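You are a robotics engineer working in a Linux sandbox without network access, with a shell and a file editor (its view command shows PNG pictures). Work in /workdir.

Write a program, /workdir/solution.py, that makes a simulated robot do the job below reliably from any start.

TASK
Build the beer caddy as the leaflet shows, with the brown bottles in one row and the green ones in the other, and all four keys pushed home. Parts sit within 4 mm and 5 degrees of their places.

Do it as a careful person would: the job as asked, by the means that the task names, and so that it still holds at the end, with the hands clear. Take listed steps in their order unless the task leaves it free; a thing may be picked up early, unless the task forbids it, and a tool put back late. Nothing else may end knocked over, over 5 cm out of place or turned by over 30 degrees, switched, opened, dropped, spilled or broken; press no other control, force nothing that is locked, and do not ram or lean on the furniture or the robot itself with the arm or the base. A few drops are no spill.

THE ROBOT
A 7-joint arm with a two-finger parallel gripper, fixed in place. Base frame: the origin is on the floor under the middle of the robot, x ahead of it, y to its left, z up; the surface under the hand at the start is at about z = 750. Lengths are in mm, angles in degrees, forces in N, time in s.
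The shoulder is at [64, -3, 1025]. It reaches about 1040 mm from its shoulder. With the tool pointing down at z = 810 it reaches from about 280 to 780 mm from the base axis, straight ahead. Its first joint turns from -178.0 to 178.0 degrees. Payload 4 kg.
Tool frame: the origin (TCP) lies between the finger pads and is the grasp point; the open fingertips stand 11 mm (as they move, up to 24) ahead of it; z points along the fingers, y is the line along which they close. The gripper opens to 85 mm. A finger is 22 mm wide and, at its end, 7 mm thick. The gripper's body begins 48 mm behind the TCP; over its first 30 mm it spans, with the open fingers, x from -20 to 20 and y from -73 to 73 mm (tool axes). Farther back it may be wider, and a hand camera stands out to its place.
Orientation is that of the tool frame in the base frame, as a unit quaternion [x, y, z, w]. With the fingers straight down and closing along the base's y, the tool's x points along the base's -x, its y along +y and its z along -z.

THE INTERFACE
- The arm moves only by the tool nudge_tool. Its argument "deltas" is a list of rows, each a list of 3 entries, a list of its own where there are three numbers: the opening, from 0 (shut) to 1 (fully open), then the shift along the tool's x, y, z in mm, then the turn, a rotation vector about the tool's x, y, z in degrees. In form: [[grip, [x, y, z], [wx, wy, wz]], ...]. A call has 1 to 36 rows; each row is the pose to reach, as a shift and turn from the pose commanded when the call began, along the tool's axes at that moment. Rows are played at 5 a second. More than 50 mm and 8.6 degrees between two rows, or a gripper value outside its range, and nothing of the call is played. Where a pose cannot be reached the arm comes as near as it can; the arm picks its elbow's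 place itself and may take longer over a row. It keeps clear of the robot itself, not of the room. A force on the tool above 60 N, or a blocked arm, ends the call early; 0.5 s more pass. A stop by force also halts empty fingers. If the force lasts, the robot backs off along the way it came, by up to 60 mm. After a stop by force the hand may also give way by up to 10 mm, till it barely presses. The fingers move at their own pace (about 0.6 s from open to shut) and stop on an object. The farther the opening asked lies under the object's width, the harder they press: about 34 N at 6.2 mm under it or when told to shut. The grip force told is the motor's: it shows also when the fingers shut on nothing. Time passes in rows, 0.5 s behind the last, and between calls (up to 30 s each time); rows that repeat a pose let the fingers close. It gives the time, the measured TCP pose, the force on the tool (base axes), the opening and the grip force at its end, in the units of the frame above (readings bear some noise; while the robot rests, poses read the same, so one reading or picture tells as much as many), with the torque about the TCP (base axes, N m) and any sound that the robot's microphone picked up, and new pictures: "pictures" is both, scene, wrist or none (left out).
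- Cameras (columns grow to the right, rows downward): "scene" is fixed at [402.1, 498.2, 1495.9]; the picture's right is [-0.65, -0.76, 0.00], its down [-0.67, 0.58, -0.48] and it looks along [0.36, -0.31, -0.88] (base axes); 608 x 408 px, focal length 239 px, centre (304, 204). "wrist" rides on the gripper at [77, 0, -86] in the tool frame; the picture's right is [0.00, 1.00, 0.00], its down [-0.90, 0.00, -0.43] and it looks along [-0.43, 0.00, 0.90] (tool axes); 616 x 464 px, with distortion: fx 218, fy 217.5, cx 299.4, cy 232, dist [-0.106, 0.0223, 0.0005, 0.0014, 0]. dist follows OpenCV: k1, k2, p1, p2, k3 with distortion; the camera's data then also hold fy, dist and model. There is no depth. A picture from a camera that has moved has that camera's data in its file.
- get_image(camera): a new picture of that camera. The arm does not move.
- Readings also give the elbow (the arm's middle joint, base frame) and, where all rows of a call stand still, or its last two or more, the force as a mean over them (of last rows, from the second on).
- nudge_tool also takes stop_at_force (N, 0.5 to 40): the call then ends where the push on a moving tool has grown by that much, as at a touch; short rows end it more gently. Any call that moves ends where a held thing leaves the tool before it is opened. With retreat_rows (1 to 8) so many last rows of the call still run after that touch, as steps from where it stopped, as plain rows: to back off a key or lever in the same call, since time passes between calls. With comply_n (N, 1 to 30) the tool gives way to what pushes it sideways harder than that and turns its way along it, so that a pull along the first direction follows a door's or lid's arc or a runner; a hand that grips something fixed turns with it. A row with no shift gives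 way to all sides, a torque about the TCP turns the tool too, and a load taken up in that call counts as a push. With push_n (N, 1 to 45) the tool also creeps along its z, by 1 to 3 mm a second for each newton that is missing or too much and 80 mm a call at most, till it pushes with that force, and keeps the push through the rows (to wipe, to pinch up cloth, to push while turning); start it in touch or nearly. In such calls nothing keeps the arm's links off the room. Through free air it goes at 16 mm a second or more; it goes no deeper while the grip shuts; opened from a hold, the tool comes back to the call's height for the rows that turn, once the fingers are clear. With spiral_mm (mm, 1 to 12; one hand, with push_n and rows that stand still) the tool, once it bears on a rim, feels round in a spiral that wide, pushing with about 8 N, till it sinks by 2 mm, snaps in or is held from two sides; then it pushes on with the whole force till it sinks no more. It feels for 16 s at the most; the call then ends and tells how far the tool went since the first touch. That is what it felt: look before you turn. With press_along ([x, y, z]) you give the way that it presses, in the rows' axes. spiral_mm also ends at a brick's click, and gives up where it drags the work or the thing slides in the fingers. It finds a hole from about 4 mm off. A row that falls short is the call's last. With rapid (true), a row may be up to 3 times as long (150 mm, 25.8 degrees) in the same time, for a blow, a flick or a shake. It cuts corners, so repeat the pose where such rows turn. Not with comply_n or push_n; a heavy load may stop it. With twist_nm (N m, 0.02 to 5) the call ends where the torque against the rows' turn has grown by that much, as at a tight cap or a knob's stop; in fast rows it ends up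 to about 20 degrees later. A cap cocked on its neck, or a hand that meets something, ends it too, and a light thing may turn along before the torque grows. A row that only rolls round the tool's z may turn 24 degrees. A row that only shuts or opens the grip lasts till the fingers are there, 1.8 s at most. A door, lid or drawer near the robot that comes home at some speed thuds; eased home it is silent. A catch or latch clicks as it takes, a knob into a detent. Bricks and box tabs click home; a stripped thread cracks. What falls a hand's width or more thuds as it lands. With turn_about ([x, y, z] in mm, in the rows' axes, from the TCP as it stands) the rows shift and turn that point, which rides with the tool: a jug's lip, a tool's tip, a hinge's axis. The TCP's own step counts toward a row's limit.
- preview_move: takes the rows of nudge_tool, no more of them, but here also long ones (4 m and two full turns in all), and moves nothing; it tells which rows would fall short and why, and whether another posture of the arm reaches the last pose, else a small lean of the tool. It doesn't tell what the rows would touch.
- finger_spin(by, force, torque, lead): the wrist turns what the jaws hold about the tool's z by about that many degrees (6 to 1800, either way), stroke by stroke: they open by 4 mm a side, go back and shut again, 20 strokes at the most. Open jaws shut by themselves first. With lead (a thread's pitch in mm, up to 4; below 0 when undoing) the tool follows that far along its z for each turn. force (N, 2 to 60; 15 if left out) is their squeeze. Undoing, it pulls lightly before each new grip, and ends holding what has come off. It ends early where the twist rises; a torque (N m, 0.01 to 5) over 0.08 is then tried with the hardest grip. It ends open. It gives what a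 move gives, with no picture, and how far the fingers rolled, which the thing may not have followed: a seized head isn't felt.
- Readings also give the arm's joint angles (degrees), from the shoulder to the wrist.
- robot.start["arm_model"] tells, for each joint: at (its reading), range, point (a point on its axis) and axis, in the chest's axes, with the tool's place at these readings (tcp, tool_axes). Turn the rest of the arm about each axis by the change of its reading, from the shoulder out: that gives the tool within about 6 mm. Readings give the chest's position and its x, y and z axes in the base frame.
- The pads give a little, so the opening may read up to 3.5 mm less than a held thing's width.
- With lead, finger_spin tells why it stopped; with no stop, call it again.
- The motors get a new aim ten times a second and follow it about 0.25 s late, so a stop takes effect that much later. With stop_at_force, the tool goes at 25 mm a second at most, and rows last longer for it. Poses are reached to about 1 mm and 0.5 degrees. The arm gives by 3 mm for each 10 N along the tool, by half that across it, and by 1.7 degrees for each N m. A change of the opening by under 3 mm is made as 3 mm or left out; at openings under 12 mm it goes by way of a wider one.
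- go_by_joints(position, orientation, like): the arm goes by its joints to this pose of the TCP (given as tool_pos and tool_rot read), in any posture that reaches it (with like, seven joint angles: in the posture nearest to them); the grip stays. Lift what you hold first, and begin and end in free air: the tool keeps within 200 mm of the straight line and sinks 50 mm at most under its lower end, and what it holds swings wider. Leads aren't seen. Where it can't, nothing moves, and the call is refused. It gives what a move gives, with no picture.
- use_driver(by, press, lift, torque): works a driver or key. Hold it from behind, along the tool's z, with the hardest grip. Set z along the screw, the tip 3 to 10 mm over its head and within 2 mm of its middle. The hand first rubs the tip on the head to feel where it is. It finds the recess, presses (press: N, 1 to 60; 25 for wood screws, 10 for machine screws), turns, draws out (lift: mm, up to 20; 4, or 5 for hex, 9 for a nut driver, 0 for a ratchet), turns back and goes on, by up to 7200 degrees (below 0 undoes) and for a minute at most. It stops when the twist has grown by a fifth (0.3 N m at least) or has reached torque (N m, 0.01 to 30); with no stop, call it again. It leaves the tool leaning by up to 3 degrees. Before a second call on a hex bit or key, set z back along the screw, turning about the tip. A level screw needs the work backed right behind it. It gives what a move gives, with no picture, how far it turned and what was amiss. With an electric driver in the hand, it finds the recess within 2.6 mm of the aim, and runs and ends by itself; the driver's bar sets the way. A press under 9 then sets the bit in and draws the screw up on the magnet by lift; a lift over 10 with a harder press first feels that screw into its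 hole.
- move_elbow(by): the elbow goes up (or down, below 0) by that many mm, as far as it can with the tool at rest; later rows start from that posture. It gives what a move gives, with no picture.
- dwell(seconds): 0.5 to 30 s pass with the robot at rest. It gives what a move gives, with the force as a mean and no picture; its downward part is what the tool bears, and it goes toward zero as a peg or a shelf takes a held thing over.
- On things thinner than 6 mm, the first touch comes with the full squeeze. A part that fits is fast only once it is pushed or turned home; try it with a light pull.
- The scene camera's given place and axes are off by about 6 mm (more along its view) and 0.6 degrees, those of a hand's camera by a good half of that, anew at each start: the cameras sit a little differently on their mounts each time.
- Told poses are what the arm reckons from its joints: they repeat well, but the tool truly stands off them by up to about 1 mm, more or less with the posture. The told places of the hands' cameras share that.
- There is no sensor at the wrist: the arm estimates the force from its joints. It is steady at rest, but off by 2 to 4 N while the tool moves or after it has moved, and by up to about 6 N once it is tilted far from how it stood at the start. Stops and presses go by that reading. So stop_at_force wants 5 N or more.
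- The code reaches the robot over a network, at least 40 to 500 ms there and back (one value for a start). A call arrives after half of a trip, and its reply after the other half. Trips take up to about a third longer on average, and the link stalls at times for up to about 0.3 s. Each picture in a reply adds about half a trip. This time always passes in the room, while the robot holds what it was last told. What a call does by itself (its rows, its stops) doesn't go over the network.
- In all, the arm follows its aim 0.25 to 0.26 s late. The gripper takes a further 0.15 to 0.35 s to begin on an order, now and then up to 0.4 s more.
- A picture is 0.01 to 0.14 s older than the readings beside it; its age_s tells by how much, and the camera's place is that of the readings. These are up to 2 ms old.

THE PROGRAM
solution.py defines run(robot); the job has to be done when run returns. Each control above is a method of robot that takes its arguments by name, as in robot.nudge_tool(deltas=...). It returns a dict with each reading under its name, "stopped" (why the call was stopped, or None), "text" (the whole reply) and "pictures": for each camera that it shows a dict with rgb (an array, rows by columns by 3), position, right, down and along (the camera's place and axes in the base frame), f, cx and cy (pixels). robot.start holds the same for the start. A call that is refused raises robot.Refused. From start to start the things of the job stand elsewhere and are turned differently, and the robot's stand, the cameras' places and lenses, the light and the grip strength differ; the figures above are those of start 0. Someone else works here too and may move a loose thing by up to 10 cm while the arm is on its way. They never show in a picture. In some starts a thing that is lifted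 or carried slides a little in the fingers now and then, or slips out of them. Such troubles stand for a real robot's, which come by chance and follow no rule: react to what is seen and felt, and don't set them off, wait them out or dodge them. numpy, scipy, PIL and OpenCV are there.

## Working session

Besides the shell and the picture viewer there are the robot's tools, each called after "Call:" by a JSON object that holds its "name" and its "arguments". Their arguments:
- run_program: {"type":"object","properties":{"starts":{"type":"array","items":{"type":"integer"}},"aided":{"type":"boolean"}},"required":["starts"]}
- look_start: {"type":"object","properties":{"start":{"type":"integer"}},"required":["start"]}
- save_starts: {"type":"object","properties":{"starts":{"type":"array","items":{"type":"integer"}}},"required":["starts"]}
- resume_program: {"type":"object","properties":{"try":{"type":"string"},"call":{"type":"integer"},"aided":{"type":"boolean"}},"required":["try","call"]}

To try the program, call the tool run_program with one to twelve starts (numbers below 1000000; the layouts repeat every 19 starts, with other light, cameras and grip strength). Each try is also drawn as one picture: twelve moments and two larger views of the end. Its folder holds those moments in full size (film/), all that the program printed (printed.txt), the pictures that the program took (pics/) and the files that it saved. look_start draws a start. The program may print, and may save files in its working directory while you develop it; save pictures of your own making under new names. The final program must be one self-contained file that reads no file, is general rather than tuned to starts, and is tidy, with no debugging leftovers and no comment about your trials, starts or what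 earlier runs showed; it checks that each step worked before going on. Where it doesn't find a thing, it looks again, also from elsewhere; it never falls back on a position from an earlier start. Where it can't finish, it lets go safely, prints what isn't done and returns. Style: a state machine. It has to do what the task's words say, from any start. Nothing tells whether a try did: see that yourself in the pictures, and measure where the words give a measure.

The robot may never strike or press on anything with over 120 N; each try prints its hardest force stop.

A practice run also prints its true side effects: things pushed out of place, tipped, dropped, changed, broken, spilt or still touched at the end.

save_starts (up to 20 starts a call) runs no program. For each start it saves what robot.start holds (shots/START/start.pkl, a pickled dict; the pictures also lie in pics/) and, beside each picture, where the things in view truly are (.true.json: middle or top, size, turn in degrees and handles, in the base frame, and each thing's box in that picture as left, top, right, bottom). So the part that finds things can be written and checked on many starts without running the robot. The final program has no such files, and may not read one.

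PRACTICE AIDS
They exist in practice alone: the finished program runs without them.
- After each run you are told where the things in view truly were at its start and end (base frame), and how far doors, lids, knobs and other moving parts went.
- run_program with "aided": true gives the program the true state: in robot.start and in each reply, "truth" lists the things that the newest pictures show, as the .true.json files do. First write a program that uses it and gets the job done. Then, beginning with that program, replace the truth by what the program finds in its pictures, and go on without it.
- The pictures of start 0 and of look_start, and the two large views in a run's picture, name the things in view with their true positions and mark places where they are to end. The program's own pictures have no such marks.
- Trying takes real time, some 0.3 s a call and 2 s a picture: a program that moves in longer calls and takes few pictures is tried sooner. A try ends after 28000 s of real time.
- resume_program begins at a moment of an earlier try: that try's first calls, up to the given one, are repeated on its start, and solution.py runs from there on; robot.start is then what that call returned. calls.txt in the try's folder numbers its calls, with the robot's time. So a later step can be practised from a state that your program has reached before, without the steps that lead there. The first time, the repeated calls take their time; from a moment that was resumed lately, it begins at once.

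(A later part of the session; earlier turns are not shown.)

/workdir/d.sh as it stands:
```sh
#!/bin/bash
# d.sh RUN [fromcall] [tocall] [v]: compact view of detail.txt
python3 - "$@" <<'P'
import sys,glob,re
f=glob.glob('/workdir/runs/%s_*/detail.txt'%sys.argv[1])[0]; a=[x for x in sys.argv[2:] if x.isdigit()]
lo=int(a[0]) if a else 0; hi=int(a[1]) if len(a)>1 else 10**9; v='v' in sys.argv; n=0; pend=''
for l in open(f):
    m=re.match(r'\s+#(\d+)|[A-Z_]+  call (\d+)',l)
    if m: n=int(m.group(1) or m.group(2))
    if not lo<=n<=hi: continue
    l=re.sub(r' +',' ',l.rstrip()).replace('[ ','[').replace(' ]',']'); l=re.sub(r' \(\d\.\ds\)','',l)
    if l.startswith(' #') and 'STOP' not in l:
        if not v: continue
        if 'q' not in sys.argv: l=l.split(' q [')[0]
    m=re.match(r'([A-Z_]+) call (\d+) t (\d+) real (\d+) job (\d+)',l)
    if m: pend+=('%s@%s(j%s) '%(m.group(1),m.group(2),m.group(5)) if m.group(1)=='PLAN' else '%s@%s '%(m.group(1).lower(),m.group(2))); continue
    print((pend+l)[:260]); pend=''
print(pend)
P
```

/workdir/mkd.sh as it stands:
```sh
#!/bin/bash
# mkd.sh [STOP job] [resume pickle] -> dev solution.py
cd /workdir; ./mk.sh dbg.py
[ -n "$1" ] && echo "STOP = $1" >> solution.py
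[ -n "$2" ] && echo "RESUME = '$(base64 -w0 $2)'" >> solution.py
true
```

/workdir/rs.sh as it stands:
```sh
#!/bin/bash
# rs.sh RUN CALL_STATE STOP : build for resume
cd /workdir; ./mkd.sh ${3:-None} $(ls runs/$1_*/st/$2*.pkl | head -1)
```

```bash
cd /workdir && ./d.sh 012 v
```

```text
PLAN@156(j4)  plan side: side at [496. -350.2 798.] tilt 0 g0 -> [0. 67.5 35.]
inspect@156 pick@156  #157 rows 21 sf None p [495.4 -350.3 884.3] F [0.4 -0.6 -1.] w 33.5
 [0] refit pic [158] side d [-0.6 -0.2 -0.1] sh 1.00 n 168 T-est [0.6 -0.6 0.] yaw 0.2 tilt 0/0.0
 #159 rows 2 sf None p [495.6 -350.3 884.6] F [0.3 -1.3 -0.1] w 24.8
 #160 rows 8 sf 10 p [495.5 -350.6 835.4] F [-1.1 -0.2 -0.1] w 24.8
 #161 rows 1 sf None p [495.5 -350.6 835.5] F [-1. -0.2 0.1] w 9.2
 #162 rows 7 sf 25 p [495.2 -350.2 880.2] F [-0.8 -1.1 -2.7] w 8.8
carry@162  #163 rows 26 sf None p [375.6 -54. 978.3] F [0.3 -0.1 -0.5] w 8.8
 #164 rows 5 sf None p [399.6 -53.7 952.2] F [0.3 -1. -1.3] w 8.8
align@164  [1] hold pic [165] d [-0. 0.6 0.8 0. -0. 0.1 0.2 -0. 0. 0.1] sd [1.5 1. 0.6] sh 0.96 n 68 T-est [-0.7 -0.9 1.1] yaw 0.3 tilt 1/0.5 | caddy T-est [0. -0.6 -0.] yaw -0.0 tilt 0/0.0
insert@165  #166 rows 3 sf None p [400.5 -53.8 947.8] F [-0.7 -0.6 -1.2] w 8.8
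 #167 rows 2 sf 14 p [400.6 -53.5 946.5] F [-0.1 -0.9 -2.1] w 8.8
 #168 rows 10 sf 14 p [400.7 -53.3 937.5] F [0.7 -0.5 -1.9] w 8.8
 #169 rows 8 sf 14 p [400.5 -53.7 906.6] F [-0.2 -1.3 -2.6] w 8.8
 #170 rows 10 sf 14 p [400.7 -53.7 897.9] F [-0.9 0.2 -1.4] w 8.8
 #171 rows 8 sf 12.0 p [400.7 -53.3 866.5] F [0.4 -1.1 -2.2] w 8.8
 #172 rows 3 sf 19.0 p [400.6 -53.7 862.4] F [0.5 0. 1.7] w 8.8
 touch beyond 0.9
 #173 rows 2 sf None p [400.4 -53.7 862.4] F [0. -0.4 -0.1] w 8.8
release@173  #174 rows 1 sf None p [400.4 -53.8 862.4] F [-0.6 -0.6 -0.3] w 24.8
 #175 rows 8 sf 15 p [400.7 -53.6 912.9] F [0.4 -0.1 -1.1] w 24.8
verify@175  [2] seat pic [176] d [-0. 0.1 -0.4 -0. -0.4 -0.3 -0.2 -0.1 0. 0.1] sd [0.4 0.9 1. 1.3 0.7 0.1] sh 1.00 n 170 T-est [-0.6 -1. -0.] yaw -0.2 tilt 0/0.0
PLAN@176(j5)  plan side: side at [496.7 -394.2 798.] tilt 0 g0 -> [0. -67.5 35.]
inspect@176 pick@176  #177 rows 25 sf None p [496. -393.5 884.3] F [-0.4 -0.1 -1.5] w 24.8
 [3] refit pic [178] side d [-0.7 -0.3 -0.] sh 0.99 n 166 T-est [1. -0.6 0.] yaw 0.1 tilt 0/0.0
 #179 rows 2 sf None p [495.9 -395. 884.4] F [-1.7 -0.2 -1.3] w 24.8
 #180 rows 8 sf 10 p [496.6 -394.2 834.7] F [-1.2 -0.7 -1.4] w 24.8
 #181 rows 1 sf None p [496.6 -394.4 834.9] F [-1.1 -1.2 -1.3] w 8.8
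 #182 rows 7 sf 25 p [496.1 -394.4 880.2] F [0.2 -0.3 -2.1] w 8.8
carry@182  #183 rows 26 sf None p [558. -53.6 976.6] F [-0.1 -0.6 -1.6] w 8.8
 #184 rows 5 sf None p [534.4 -53.9 951.5] F [0.2 0.3 -1.2] w 8.8
align@184  [4] hold pic [185] d [-0. 0.5 0.4 0. 0. 0. -0.1 0.1 0.2 -0.1] sd [1.5 1. 0.6] sh 0.94 n 67 T-est [-0.7 -0.1 -0.2] yaw 0.2 tilt 0/0.1 | caddy T-est [-0.7 -0.6 -0.2] yaw -0.1 tilt 0/0.0
insert@185  #186 rows 3 sf None p [536. -53.9 946.3] F [-0.2 0.1 -1.9] w 8.8
 #187 rows 2 sf 14 p [536.1 -53.8 945.2] F [0.5 0. -2.3] w 8.8
 #188 rows 10 sf 14 p [535.5 -54. 936.2] F [0.7 -1.7 -1.1] w 8.8
 #189 rows 8 sf 14 p [535.6 -54. 905.] F [0.4 -0.4 -1.2] w 8.8
 #190 rows 10 sf 14 p [535.4 -53.9 896.1] F [0. -0.2 -1.2] w 8.8
 #191 rows 8 sf 12.0 p [535.4 -53.3 865.3] F [0.2 0. -1.9] w 8.8
 #192 rows 3 sf 19.0 p [535.5 -53.6 861.8] F [1.3 -1.1 1.] w 8.8
 touch beyond 0.8
 #193 rows 2 sf None p [535.1 -53.8 861.8] F [1.3 -1.4 -1.5] w 8.8
release@193  #194 rows 1 sf None p [535.1 -53.8 861.7] F [0.8 -1.2 -0.3] w 24.8
 #195 rows 8 sf 15 p [535.6 -53.8 911.6] F [-0.4 -0.6 -0.4] w 24.8
verify@195  [5] seat pic [196] d [0.4 -0.1 -0.4 0. -0.1 0.2 -0.5 0.3 0.4 -0.] sd [0.4 0.9 1. 1.3 0.7 0.1] sh 0.99 n 167 T-est [-0.3 -0.4 -0.4] yaw -0.1 tilt 0/0.0
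PLAN@196(j6)  plan long divider: long divider at [495.3 -306.2 790.5] tilt 0 g7 -> [0. 0. 21.]
inspect@196 pick@196  #197 rows 26 sf None p [480. -306.2 873.] F [0.1 -0.4 -1.3] w 24.8
 [6] refit pic [198] long divider d [-1.1 -0.3 -0.] sh 0.93 n 150 T-est [1.8 -0.5 -0.5] yaw 0.1 tilt 0/0.0
 #199 rows 2 sf None p [480. -306.3 873.4] F [0. -0.4 -1.2] w 22.0
 #200 rows 8 sf 10 p [479.3 -306.5 823.6] F [-0.3 0.4 0.3] w 22.0
 #201 rows 1 sf None p [479.3 -306.7 823.8] F [-0.5 0.2 0.5] w 6.0
 #202 rows 7 sf 25 p [479.5 -307.1 868.9] F [-0.5 -0.5 -2.] w 6.0
carry@202  #203 rows 20 sf None p [461. -39.7 1101.5] F [-1.3 -0.4 -1.4] w 6.0
 #204 rows 20 sf None p [466.6 -39. 852.2] F [0.6 -1.2 -0.6] w 6.0
align@204  [7] hold pic [205] d [1.6 0.3 0.3 0. 0.1 0. 0.1 -0.3 0.6 -0.1] sd [0.4 0.9 0.6] sh 0.87 n 80 T-est [0.5 -0.7 0.4] yaw -0.3 tilt 0/0.0 | caddy T-est [-0.3 -0.6 -0.6] yaw -0.0 tilt 0/0.0
insert@205  #206 rows 3 sf None p [467.7 -37. 847.] F [-1.4 -0.7 -0.4] w 6.0
 #207 rows 2 sf 14 p [467.8 -37.2 845.7] F [-0.3 0.2 -0.4] w 6.0
 #208 rows 8 sf 14 p [467.9 -37.6 838.7] F [1.2 -0.2 -1.3] w 6.0
 #209 rows 2 sf 12.0 p [467.8 -37.6 840.7] F [-0.5 -1.1 -1.9] w 6.0
 #210 rows 3 sf 19.0 p [468.1 -37.3 836.8] F [-0.2 0.2 0.1] w 6.0
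 touch beyond 0.9
 #211 rows 2 sf None p [468. -37.5 836.8] F [0. -0.6 -1.8] w 6.0
release@211  #212 rows 1 sf None p [468. -37.5 836.8] F [0. -0.5 -1.1] w 22.0
 #213 rows 8 sf 15 p [467.6 -37.2 886.6] F [0.7 0.5 0.2] w 22.0
verify@213  [8] seat pic [214] d [1.1 -0.1 0.5 0.1 0.4 0.2 0. 0.3 0.3 0.1] sd [0.3 0.4 0.5 0.7 0.8 0.1] sh 0.96 n 151 T-est [-0.3 -0.9 -0.8] yaw -0.1 tilt 0/0.0
PLAN@214(j7)  plan short divider: short divider at [574.6 -260.9 788.] tilt 0 g0 -> [34. 0. 36.]
inspect@214 pick@214  #215 rows 30 sf None p [593.2 -261.1 870.5] F [0. 0.3 -1.1] w 22.0
 [9] refit pic [216] short divider d [-0.4 -0.5 0.] sh 1.00 n 128 T-est [0.7 -0.6 0.] yaw 0.1 tilt 0/0.0
 #217 rows 2 sf None p [593.3 -261. 870.7] F [-0.2 0.3 -0.9] w 16.0
 #218 rows 8 sf 10 p [593.6 -261.1 820.3] F [0.5 -0.1 -1.1] w 16.0
 #219 rows 1 sf None p [593.6 -261.1 820.4] F [0.3 -0.3 -0.8] w 6.0
 #220 rows 7 sf 25 p [593.8 -261.4 865.8] F [-0.7 -0.5 -1.] w 6.0
carry@220  #221 rows 19 sf None p [485.8 -43.6 1027.7] F [-0.6 -0.7 -1.4] w 6.0
 #222 rows 9 sf None p [486.6 -26.1 936.8] F [1.2 -1.2 -1.8] w 6.0
align@222  [10] hold pic [223] d [-0.1 -0.5 -0.3 0. -0. -0.1 0.3 -0.5 0.2 0.2] sd [0.6 1.3 0.5] sh 1.00 n 67 T-est [-0.9 -0.1 -0.8] yaw -0.1 tilt 2/2.7 | caddy T-est [-0.6 -0.4 -0.2] yaw -0.3 tilt 0/0.0
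insert@223  #224 rows 3 sf None p [486.5 -26.3 930.6] F [0.3 0.1 -1.] w 6.0
 #225 rows 2 sf 14 p [486.5 -26.4 930.7] F [0.1 -0.2 -1.2] w 6.0
 #226 rows 10 sf 14 p [486.7 -26. 921.4] F [-1.2 -0.2 -1.7] w 6.0
 #227 rows 11 sf 14 p [486.7 -23.8 870.9] F [-0.9 -0.8 -2.8] w 6.0
 #228 rows 10 sf 14 p [487. -23.1 862.] F [0.5 -0.2 -1.7] w 6.0
 #229 rows 4 sf 12.0 p [486.9 -22.8 850.9] F [0. -0.9 -1.7] w 6.0
 #230 rows 2 sf None p [487. -22.6 848.3] F [-0.1 -1.1 -1.1] w 6.0
release@230  #231 rows 1 sf None p [487.1 -22.8 848.4] F [-0.3 -1.3 -0.7] w 16.0
 #232 rows 8 sf 15 p [486.3 -24.2 898.4] F [-0.3 0. -2.8] w 16.0
verify@232  [11] seat pic [233] d [-0.3 -0.5 0.1 -0.4 0.1 -0.4 -0.5 0.2 0.4 -0.1] sd [1.6 0.2 1.5 0.3 1.4 0.2] sh 0.87 n 118 T-est [-0.8 -0.7 -0.4] yaw -0.3 tilt 0/0.0
PLAN@233(j8)  plan short divider: short divider at [414.6 -263.4 788.] tilt 0 g0 -> [-34. 0. 36.]
inspect@233 pick@233  #234 rows 34 sf None p [433.9 -263. 871.] F [-0.7 -0.8 -0.7] w 16.0
 [12] refit pic [235] short divider d [-0.3 -0.5 0.] sh 1.00 n 128 T-est [0.7 -0.1 0.] yaw 0.1 tilt 0/0.0
 #236 rows 2 sf None p [433.6 -264.6 871.6] F [-1.6 -0.2 -1.3] w 16.0
 #237 rows 8 sf 10 p [433.5 -263.5 820.6] F [0. -1. -2.1] w 16.0
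 #238 rows 1 sf None p [433.5 -263.5 820.7] F [-0.1 -0.9 -1.9] w 6.0
 #239 rows 7 sf 25 p [433.8 -263.5 865.8] F [-0.4 0.1 -2.3] w 6.0
carry@239  #240 rows 18 sf None p [485.9 -63.6 1027.6] F [-0.3 -0.4 -1.5] w 6.0
 #241 rows 9 sf None p [487.1 -81.7 936.5] F [-1.1 -0.8 -1.3] w 6.0
align@241  [13] hold pic [242] d [-0.3 -0.4 -0.3 0. -0.1 -0. 0.5 -0.2 0.7 -0.1] sd [0.5 1.3 0.5] sh 0.98 n 64 T-est [-0.4 0.2 -0.2] yaw -0.4 tilt 3/2.5 | caddy T-est [-0.6 -0.4 -0.7] yaw -0.2 tilt 0/0.0
insert@242  #243 rows 3 sf None p [487.2 -82.1 931.9] F [-0.7 -0.1 -1.9] w 6.0
 #244 rows 2 sf 14 p [487.9 -81.1 931.] F [-1.1 -0.8 -1.1] w 6.0
 #245 rows 10 sf 14 p [486.9 -81.9 922.3] F [0.1 -1.3 -1.7] w 6.0
 #246 rows 11 sf 14 p [487.2 -83.7 872.1] F [-0.1 -1. -0.7] w 6.0
 #247 rows 10 sf 14 p [487.9 -83.7 868.2] F [-1.2 0.4 10.5] w 6.0
 #248 rows 4 sf None p [487.1 -83.5 873.3] F [-0.7 -0.3 -2.4] w 6.0
 #249 rows 2 sf 14 p [487.3 -84.1 872.2] F [-0.9 0. -2.1] w 6.0
 #250 rows 10 sf 14 p [488.3 -84.1 868.1] F [-0.8 -0.4 9.3] w 6.0
 #251 rows 4 sf None p [487.4 -84.2 873.1] F [0. -0.1 -1.5] w 6.0
 #252 rows 2 sf 14 p [487.2 -84.2 872.2] F [0.4 0. -1.3] w 6.0
 #253 rows 10 sf 14 p [487.6 -84. 862.7] F [-0.5 0.4 -2.3] w 6.0
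 #254 rows 4 sf 12.0 p [487.3 -85.2 852.] F [-0.1 -1.3 0.] w 6.0
 #255 rows 2 sf None p [487.3 -85.4 849.1] F [-0.9 -0.3 -1.2] w 6.0
release@255  #256 rows 1 sf None p [487.3 -85.5 849.1] F [-0.9 -0.5 -1.] w 16.0
 #257 rows 8 sf 15 p [487.2 -82.7 899.5] F [0.3 -1.2 -1.3] w 16.0
verify@257  [14] seat pic [258] d [-0.2 1.3 0.1 1. -0. -0.2 0.6 -0.4 0.9 0.1] sd [1.5 0.1 1.4 0.2 1.4 0.1] sh 1.00 n 135 T-est [0.2 2. -0.9] yaw -0.3 tilt 1/0.0
PLAN@258(j9) 
```

```bash
cd /workdir && ./rs.sh 012 258_plan
```

```text
1936 solution.py
```

Call:
{"name": "resume_program", "arguments": {"try": "012_start5", "call": 258, "aided": true}}

```text
start 5: the program ran to its end; ended at 926 s after 168 calls; force stops 0; side effects: caddy key1 is still touched; picture: runs/013_start5/film.png
truly, at the start (base frame, mm): caddy floor middle [541.0, -53.0, 763.0], turned -20.0 degrees; caddy end middle [498.0, -483.0, 892.0], turned -89.0 degrees; caddy side middle [497.0, -395.0, 798.0], turned 1.0 degrees; short divider middle [415.0, -264.0, 788.0], turned -89.0 degrees; caddy end middle [498.0, -439.0, 892.0], turned -89.0 degrees; caddy side middle [496.0, -351.0, 798.0], turned 1.0 degrees; short divider middle [575.0, -262.0, 788.0], turned -89.0 degrees; long divider middle [496.0, -307.0, 790.0], turned 1.0 degrees; caddy handle middle [480.0, 221.0, 778.0], turned 0.0 degrees; wedge key middle [556.0, 184.0, 780.0], turned 160.0 degrees; wedge key middle [481.0, 164.0, 780.0], turned 73.0 degrees; wedge key middle [281.0, 210.0, 761.0], turned 100.0 degrees; wedge key middle [669.0, 144.0, 772.0], turned 124.0 degrees; amber ale bottle middle [324.0, 297.0, 853.0], turned 171.0 degrees; amber ale bottle middle [455.0, 300.0, 853.0], turned 56.0 degrees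; amber ale bottle middle [566.0, 286.0, 853.0], turned 95.0 degrees
truly, at the end (base frame, mm): caddy floor middle [468.0, -53.0, 763.0], turned -90.0 degrees; caddy end middle [469.0, -155.0, 884.0], turned -90.0 degrees; caddy side middle [536.0, -53.0, 825.0], turned -90.0 degrees; caddy end middle [468.0, 48.0, 884.0], turned -90.0 degrees; caddy side middle [400.0, -53.0, 825.0], turned -90.0 degrees; short divider middle [469.0, -20.0, 806.0], turned -90.0 degrees; caddy handle middle [468.0, -48.0, 996.0], turned 90.0 degrees; wedge key middle [468.0, 62.0, 1030.0], turned -89.0 degrees; wedge key middle [281.0, 210.0, 761.0], turned 100.0 degrees; wedge key middle [468.0, -169.0, 776.0], turned 90.0 degrees; amber ale bottle middle [436.0, -119.0, 871.0], turned 81.0 degrees; amber ale bottle middle [435.0, 12.0, 871.0], turned 56.0 degrees; amber ale bottle middle [434.0, -53.0, 871.0], turned -100.0 degrees; pale ale bottle middle [500.0, 12.0, 871.0], turned 0.0 degrees; pale ale bottle middle [501.0, -119.0, 871.0], turned -121.0 degrees; pale ale bottle middle [502.0, -53.0, 871.0], turned -89.0 degrees
Trouble: the part does not go in
END job 16 calls 426 t 926 real 354
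```

```bash
cd /workdir && ./d.sh 013
```

```text
PLAN@258(j9)  plan brown bottle: brown bottle at [454.6 300.7 853.5] tilt 0 g0 -> [65.6 33. 26.]
inspect@258 pick@258  [0] refit pic [260] brown bottle d [-0.3 -0.] sh 0.67 n 80 T-est [0.7 -0.7 -0.5] yaw -34.0 tilt 0/0.0
carry@264 align@266  [1] hold pic [267] d [0.4 0.2 -0.5 -0.1 -0.1 0. -0.1 0.7 0.8 -0.1] sd [0.7 0.8 0.2] sh 0.69 n 68 T-est [-0.3 -0.1 -0.9] yaw -34.3 tilt 0/0.4 | caddy T-est [-0. -0.7 -0.8] yaw -0.2 tilt 0/0.0
insert@267  touch beyond 0.0
release@275 verify@277  [2] seat pic [278] d [-1.2 0. 0.6 -0.1 0.3 -0. -0.2 0. 0.9 0.] sd [0.4 0.2 0.9 0.1 0.3 1.5] sh 0.85 n 102 T-est [-0.3 -1. -1.4] yaw -34.2 tilt 0/0.0
PLAN@278(j10)  plan brown bottle: brown bottle at [323.1 297.9 853.5] tilt 0 g0 -> [-65.6 33. 26.]
inspect@278 pick@278  [3] refit pic [281] brown bottle d [0.2 -0.1] sh 0.73 n 97 T-est [0.8 -0.7 -0.5] yaw -9.0 tilt 0/0.0
carry@285 align@287  [4] hold pic [288] d [-0.1 -0. -0.3 0.1 -0.2 0. 0. -0.5 0.8 -0.] sd [0.6 0.6 0.2] sh 0.69 n 66 T-est [1. 0.3 -0.1] yaw -9.2 tilt 0/0.2 | caddy T-est [0.2 -0.2 -0.8] yaw -0.2 tilt 0/0.0
insert@288  touch beyond 0.3
release@296 verify@298  [5] seat pic [299] d [1.9 -0.4 0.5 0. -0.3 -0. -0. 0.2 0.9 -0.] sd [0.5 0.2 1.1 0.1 0.3 1.5] sh 0.84 n 99 T-est [-0.1 -1.2 -1.4] yaw -9.2 tilt 0/0.0
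PLAN@299(j11)  plan brown bottle: brown bottle at [565.2 286.7 853.5] tilt 0 g0 -> [0. 33. 26.]
inspect@299 pick@299  [6] refit pic [301] brown bottle d [0.3 0.2] sh 0.74 n 96 T-est [0.5 -0.9 -0.5] yaw 5.0 tilt 0/0.0
carry@305 align@307  [7] hold pic [308] d [0.9 -0.1 0.1 0.1 -0.3 0. 0.4 -0.2 0.7 -0.] sd [0.7 0.7 0.2] sh 0.68 n 67 T-est [0.2 -0. -0.4] yaw -10.0 tilt 0/0.1 | caddy T-est [-0.2 -0.2 -0.7] yaw -0.2 tilt 0/0.0
insert@308  touch beyond 0.8
release@316 verify@318  [8] seat pic [319] d [1.2 0.9 0.9 0.1 -0.3 -0. -0. -0. 0.4 -0.1] sd [0.4 0.2 1. 0.1 0.3 1.5] sh 0.80 n 94 T-est [-0.1 0.8 -0.9] yaw -10.2 tilt 0/0.0
PLAN@319(j12)  plan green bottle: green bottle at [374. 377.8 853.5] tilt 0 g0 -> [65.6 -33. 26.]
inspect@319 pick@319  [9] refit pic [321] green bottle d [0.4 -0.1] sh 0.70 n 93 T-est [60.5 -365.6 17.5] yaw -34.0 tilt 0/0.0
carry@325 align@328  [10] hold pic [329] d [-0.1 0. -1. 0. -0.1 0. -0.3 0.2 0.8 0.1] sd [0.7 0.7 0.2] sh 0.71 n 70 T-est [-0.5 0.3 -1.5] yaw -0.2 tilt 0/0.2 | caddy T-est [0. -0.4 -0.8] yaw -0.2 tilt 0/0.0
insert@329  touch beyond -0.6
release@337 verify@339  [11] seat pic [340] d [-1.1 0.7 1.2 -0. 0.3 -0. -0. -0.1 0.8 0.] sd [0.5 0.2 0.9 0.1 0.3 1.5] sh 0.79 n 96 T-est [0.3 0.4 -1.3] yaw -0.2 tilt 0/0.0
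PLAN@340(j13)  plan green bottle: green bottle at [491.3 395.7 853.5] tilt 0 g0 -> [-65.6 -33. 26.]
inspect@340 pick@340  [12] refit pic [342] green bottle d [-0.4 0.3] sh 0.70 n 92 T-est [9.1 -383. 17.5] yaw 0.0 tilt 0/0.0
carry@346 align@348  [13] hold pic [349] d [0.1 -0. -0.1 0. 0.1 -0. -0.5 0.4 0.2 -0.2] sd [0.7 0.8 0.4] sh 0.75 n 49 T-est [1.7 65. -99.4] yaw -9.1 tilt 0/0.3 | caddy T-est [0.6 -0.7 -0.2] yaw -0.1 tilt 0/0.0
insert@349  touch beyond 0.3
release@357 verify@359  [14] seat pic [360] d [0.1 0.1 1. -0.4 0.1 -0. -0.1 -0.5 0.3 -0.1] sd [0.9 0.4 1.1 0.3 0.5 1.5] sh 0.86 n 55 T-est [1.3 64.7 -0.8] yaw -9.0 tilt 0/0.0
PLAN@360(j14)  plan green bottle: green bottle at [584.1 377.8 853.5] tilt 0 g2 -> [0. -33. 26.]
inspect@360 pick@360  [15] refit pic [362] green bottle d [0.3 0.4] sh 0.68 n 74 T-est [-149.4 -366.2 17.5] yaw -34.0 tilt 0/0.0
carry@366 align@368  [16] hold pic [369] d [0. -0.1 -0.3 -0.1 0.1 -0. 0.4 0.1 0.8 0.3] sd [0.6 0.6 0.2] sh 0.84 n 69 T-est [0.7 -64.8 -99.3] yaw -0.0 tilt 0/0.1 | caddy T-est [0.3 -0.3 -0.8] yaw -0.3 tilt 0/0.0
insert@369  touch beyond 0.8
release@377 verify@379  [17] seat pic [380] d [0.4 -1.5 1.3 -0.2 -0.1 -0. -0. 0.2 0.6 0.] sd [0.2 0.3 1.1 0.2 0.1 1.5] sh 0.94 n 96 T-est [66.2 0.2 -1.1] yaw -0.3 tilt 0/0.0
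PLAN@380(j15)  plan handle: handle at [479.5 221.8 778.] tilt 0 g0 -> [0. 0. 238.1]
inspect@380 pick@380  [18] refit pic [382] handle d [-0.4 -0.1 0.1] sh 0.94 n 157 T-est [0.8 -0.7 0.] yaw -0.0 tilt 0/0.0
carry@386 align@388  [19] hold pic [389] d [0.1 -0.2 0.3 0. 0.2 0.2 0. 0. 0. 0.] sd [0.6 0.8 0.6] sh 0.78 n 58 T-est [-0.7 0.6 0.6] yaw 0.0 tilt 0/0.4 | caddy T-est [0.4 -0.5 0.] yaw -0.3 tilt 0/0.0
insert@389  [20] hold pic [397] d [0.2 0. -0.1 -0. -0.1 0. 0.6 0.3 0. -0.2] sd [0.4 0.6 0.4] sh 0.67 n 40 T-est [-1. 0.4 0.1] yaw -0.3 tilt 0/0.2 | caddy T-est [-0.2 -0.8 -0.] yaw -0.1 tilt 0/0.0
release@397 verify@399  [21] seat pic [400] d [0.3 -0.5 0.7 0.2 0.4 0.3 0.7 -0.4 0.6 0.1] sd [0.7 0.3 1.3 1.2 0.8 0.1] sh 0.80 n 127 T-est [4.1 -0.4 -0.7] yaw -0.1 tilt 0/0.0
PLAN@400(j16)  plan handle key: key at [480.4 165. 780.] tilt 0 g1 -> [115.4 0. 232.]
inspect@400  [22] key pic [402, 404] score 1.08 at [480.7 164.9 780.] z [0. 0. 100.] T-est [-0.8 -0.5 0.] yaw 1.8 tilt 0/0.0
pick@404  [23] refit pic [406] key d [-0.1 -0.2 1.6] sh 0.94 n 73 T-est [-0.6 -0.6 0.] yaw 0.2 tilt 0/0.0
carry@410 align@412  [24] hold pic [413] d [-1.1 0.4 -0.3 -0.1 -0.1 0.1 -0.6 -0. 0.4 0.2] sd [0.9 1.1 0.7] sh 0.78 n 31 T-est [-0.6 -0.4 0.4] yaw -0.1 tilt 1/0.3 | caddy T-est [-0.3 -0.4 -0.4] yaw -0.3 tilt 0/0.0
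insert@413 TROUBLE the part does not go in
recover@426 
```

```bash
cd /workdir && ./d.sh 013 381 426 v | cut -c1-150; python3 show.py 013 19 20 21 24 s=2 c=2 crop=120,20,480,330
```

```text
 #381 rows 19 sf None p [603.2 221.6 842.3] F [-0.9 -0.7 -1.] w 52.4
 [18] refit pic [382] handle d [-0.4 -0.1 0.1] sh 0.94 n 157 T-est [0.8 -0.7 0.] yaw -0.0 tilt 0/0.0
 #383 rows 2 sf None p [603. 221.8 843.9] F [-0.4 -1.1 -2.1] w 38.4
 #384 rows 8 sf 10 p [603.2 221.5 793.5] F [-1. -0.6 -1.2] w 38.4
 #385 rows 1 sf None p [603.2 221.6 793.8] F [-0.7 -0.8 -1.2] w 22.0
 #386 rows 7 sf 25 p [603.6 221.8 838.7] F [0.3 -1.3 -2.7] w 22.0
carry@386  #387 rows 23 sf None p [464.8 345.6 1024.5] F [-0.1 -0.9 -0.8] w 22.0
 #388 rows 4 sf None p [465.6 324.1 1012.2] F [-0.3 1. -1.2] w 22.0
align@388  [19] hold pic [389] d [0.1 -0.2 0.3 0. 0.2 0.2 0. 0. 0. 0.] sd [0.6 0.8 0.6] sh 0.78 n 58 T-est [-0.7 0.6 0.6] yaw 0.0 tilt 0/0.4 | caddy T
insert@389  #390 rows 3 sf None p [466.2 318.8 1012.7] F [-0.5 0.6 -1.7] w 22.0
 #391 rows 2 sf 14 p [465.7 317. 1011.9] F [-0.5 0.2 -1.4] w 22.0
 #392 rows 10 sf 14 p [465.9 308. 1012.4] F [-1.4 0.2 -2.4] w 22.0
 #393 rows 36 sf 14 p [467.1 128.2 1012.3] F [-0.3 -0.9 -2.6] w 22.0
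 #394 rows 4 sf 14 p [466.9 113.6 1012.3] F [-0.8 0.9 -2.8] w 22.0
 #395 rows 10 sf 14 p [467.1 104.3 1011.8] F [0. -0.4 -1.6] w 22.0
 #396 rows 8 sf 16 p [467.2 70.7 1011.9] F [-0.9 -0.3 -4.4] w 22.0
 [20] hold pic [397] d [0.2 0. -0.1 -0. -0.1 0. 0.6 0.3 0. -0.2] sd [0.4 0.6 0.4] sh 0.67 n 40 T-est [-1. 0.4 0.1] yaw -0.3 tilt 0/0.2 | caddy T-est [
release@397  #398 rows 1 sf None p [467.3 70.8 1012.1] F [0.2 -1. -0.9] w 38.0
 #399 rows 8 sf 15 p [467.1 70.2 1062.7] F [-1. -0.2 -1.] w 38.0
verify@399  [21] seat pic [400] d [0.3 -0.5 0.7 0.2 0.4 0.3 0.7 -0.4 0.6 0.1] sd [0.7 0.3 1.3 1.2 0.8 0.1] sh 0.80 n 127 T-est [4.1 -0.4 -0.7] yaw -0.
PLAN@400(j16)  plan handle key: key at [480.4 165. 780.] tilt 0 g1 -> [115.4 0. 232.]
inspect@400  #401 rows 13 sf None p [463.7 174.2 890.1] F [0. -0.1 -1.1] w 38.0
 #403 rows 17 sf None p [497. 175. 890.] F [-0.4 -1.7 -1.1] w 38.0
 [22] key pic [402, 404] score 1.08 at [480.7 164.9 780.] z [0. 0. 100.] T-est [-0.8 -0.5 0.] yaw 1.8 tilt 0/0.0
pick@404  #405 rows 8 sf None p [479.2 158.3 857.4] F [0.8 -0.7 -1.6] w 38.0
 [23] refit pic [406] key d [-0.1 -0.2 1.6] sh 0.94 n 73 T-est [-0.6 -0.6 0.] yaw 0.2 tilt 0/0.0
 #407 rows 2 sf None p [479.3 158.5 857.1] F [-1.6 0.4 -1.4] w 34.1
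 #408 rows 8 sf 10 p [477.8 158.6 806.5] F [0.3 -1.3 -1.5] w 34.1
 #409 rows 1 sf None p [478. 158.6 806.9] F [0.9 -1.8 -0.9] w 22.0
 #410 rows 7 sf 25 p [478.4 158.5 852.1] F [-1.7 -0.5 -2.1] w 22.0
carry@410  #411 rows 32 sf None p [467.9 92.8 1086.1] F [0.2 -0.3 -1.6] w 22.0
 #412 rows 4 sf None p [467.1 73.1 1061.2] F [-0.4 -0.9 -2.4] w 22.0
align@412  [24] hold pic [413] d [-1.1 0.4 -0.3 -0.1 -0.1 0.1 -0.6 -0. 0.4 0.2] sd [0.9 1.1 0.7] sh 0.78 n 31 T-est [-0.6 -0.4 0.4] yaw -0.1 tilt 1/0.
insert@413  #414 rows 3 sf None p [467.6 68.8 1056.5] F [-0.4 -0.9 -1.1] w 22.0
 #415 rows 2 sf 14 p [467.6 68.8 1056.4] F [-0.2 -0.9 -1.1] w 22.0
 #416 rows 10 sf 14 p [467.7 68.5 1052.4] F [-1.1 -0.9 8.2] w 22.0
 #417 rows 4 sf None p [467.2 68.4 1056.8] F [0.1 0.2 -2.7] w 22.0
 #418 rows 2 sf 14 p [467. 68.4 1055.2] F [-0.1 0.7 -1.3] w 22.0
 #419 rows 10 sf 14 p [468. 68.9 1052.6] F [-1.4 -1.2 8.2] w 22.0
 #420 rows 4 sf None p [467.4 68.1 1057.2] F [0.6 -1. -0.7] w 22.0
 #421 rows 2 sf 14 p [467.3 68.4 1055.8] F [-0.5 -1.2 -0.5] w 22.0
 #422 rows 10 sf 14 p [468.2 68.6 1052.3] F [-1. 0.7 10.5] w 22.0
 #423 rows 4 sf None p [467.9 68.1 1057.] F [0. -1.7 -1.5] w 22.0
 #424 rows 2 sf 14 p [467.2 69.1 1055.7] F [-0.9 -0.1 -1.1] w 22.0
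 #425 rows 10 sf 14 p [467.9 68.9 1052.4] F [-0.6 -1.3 11.1] w 22.0
 #426 rows 4 sf None p [467.6 68.8 1056.9] F [0.4 -0.6 -1.9] w 22.0
TROUBLE the part does not go in
recover@426 
```

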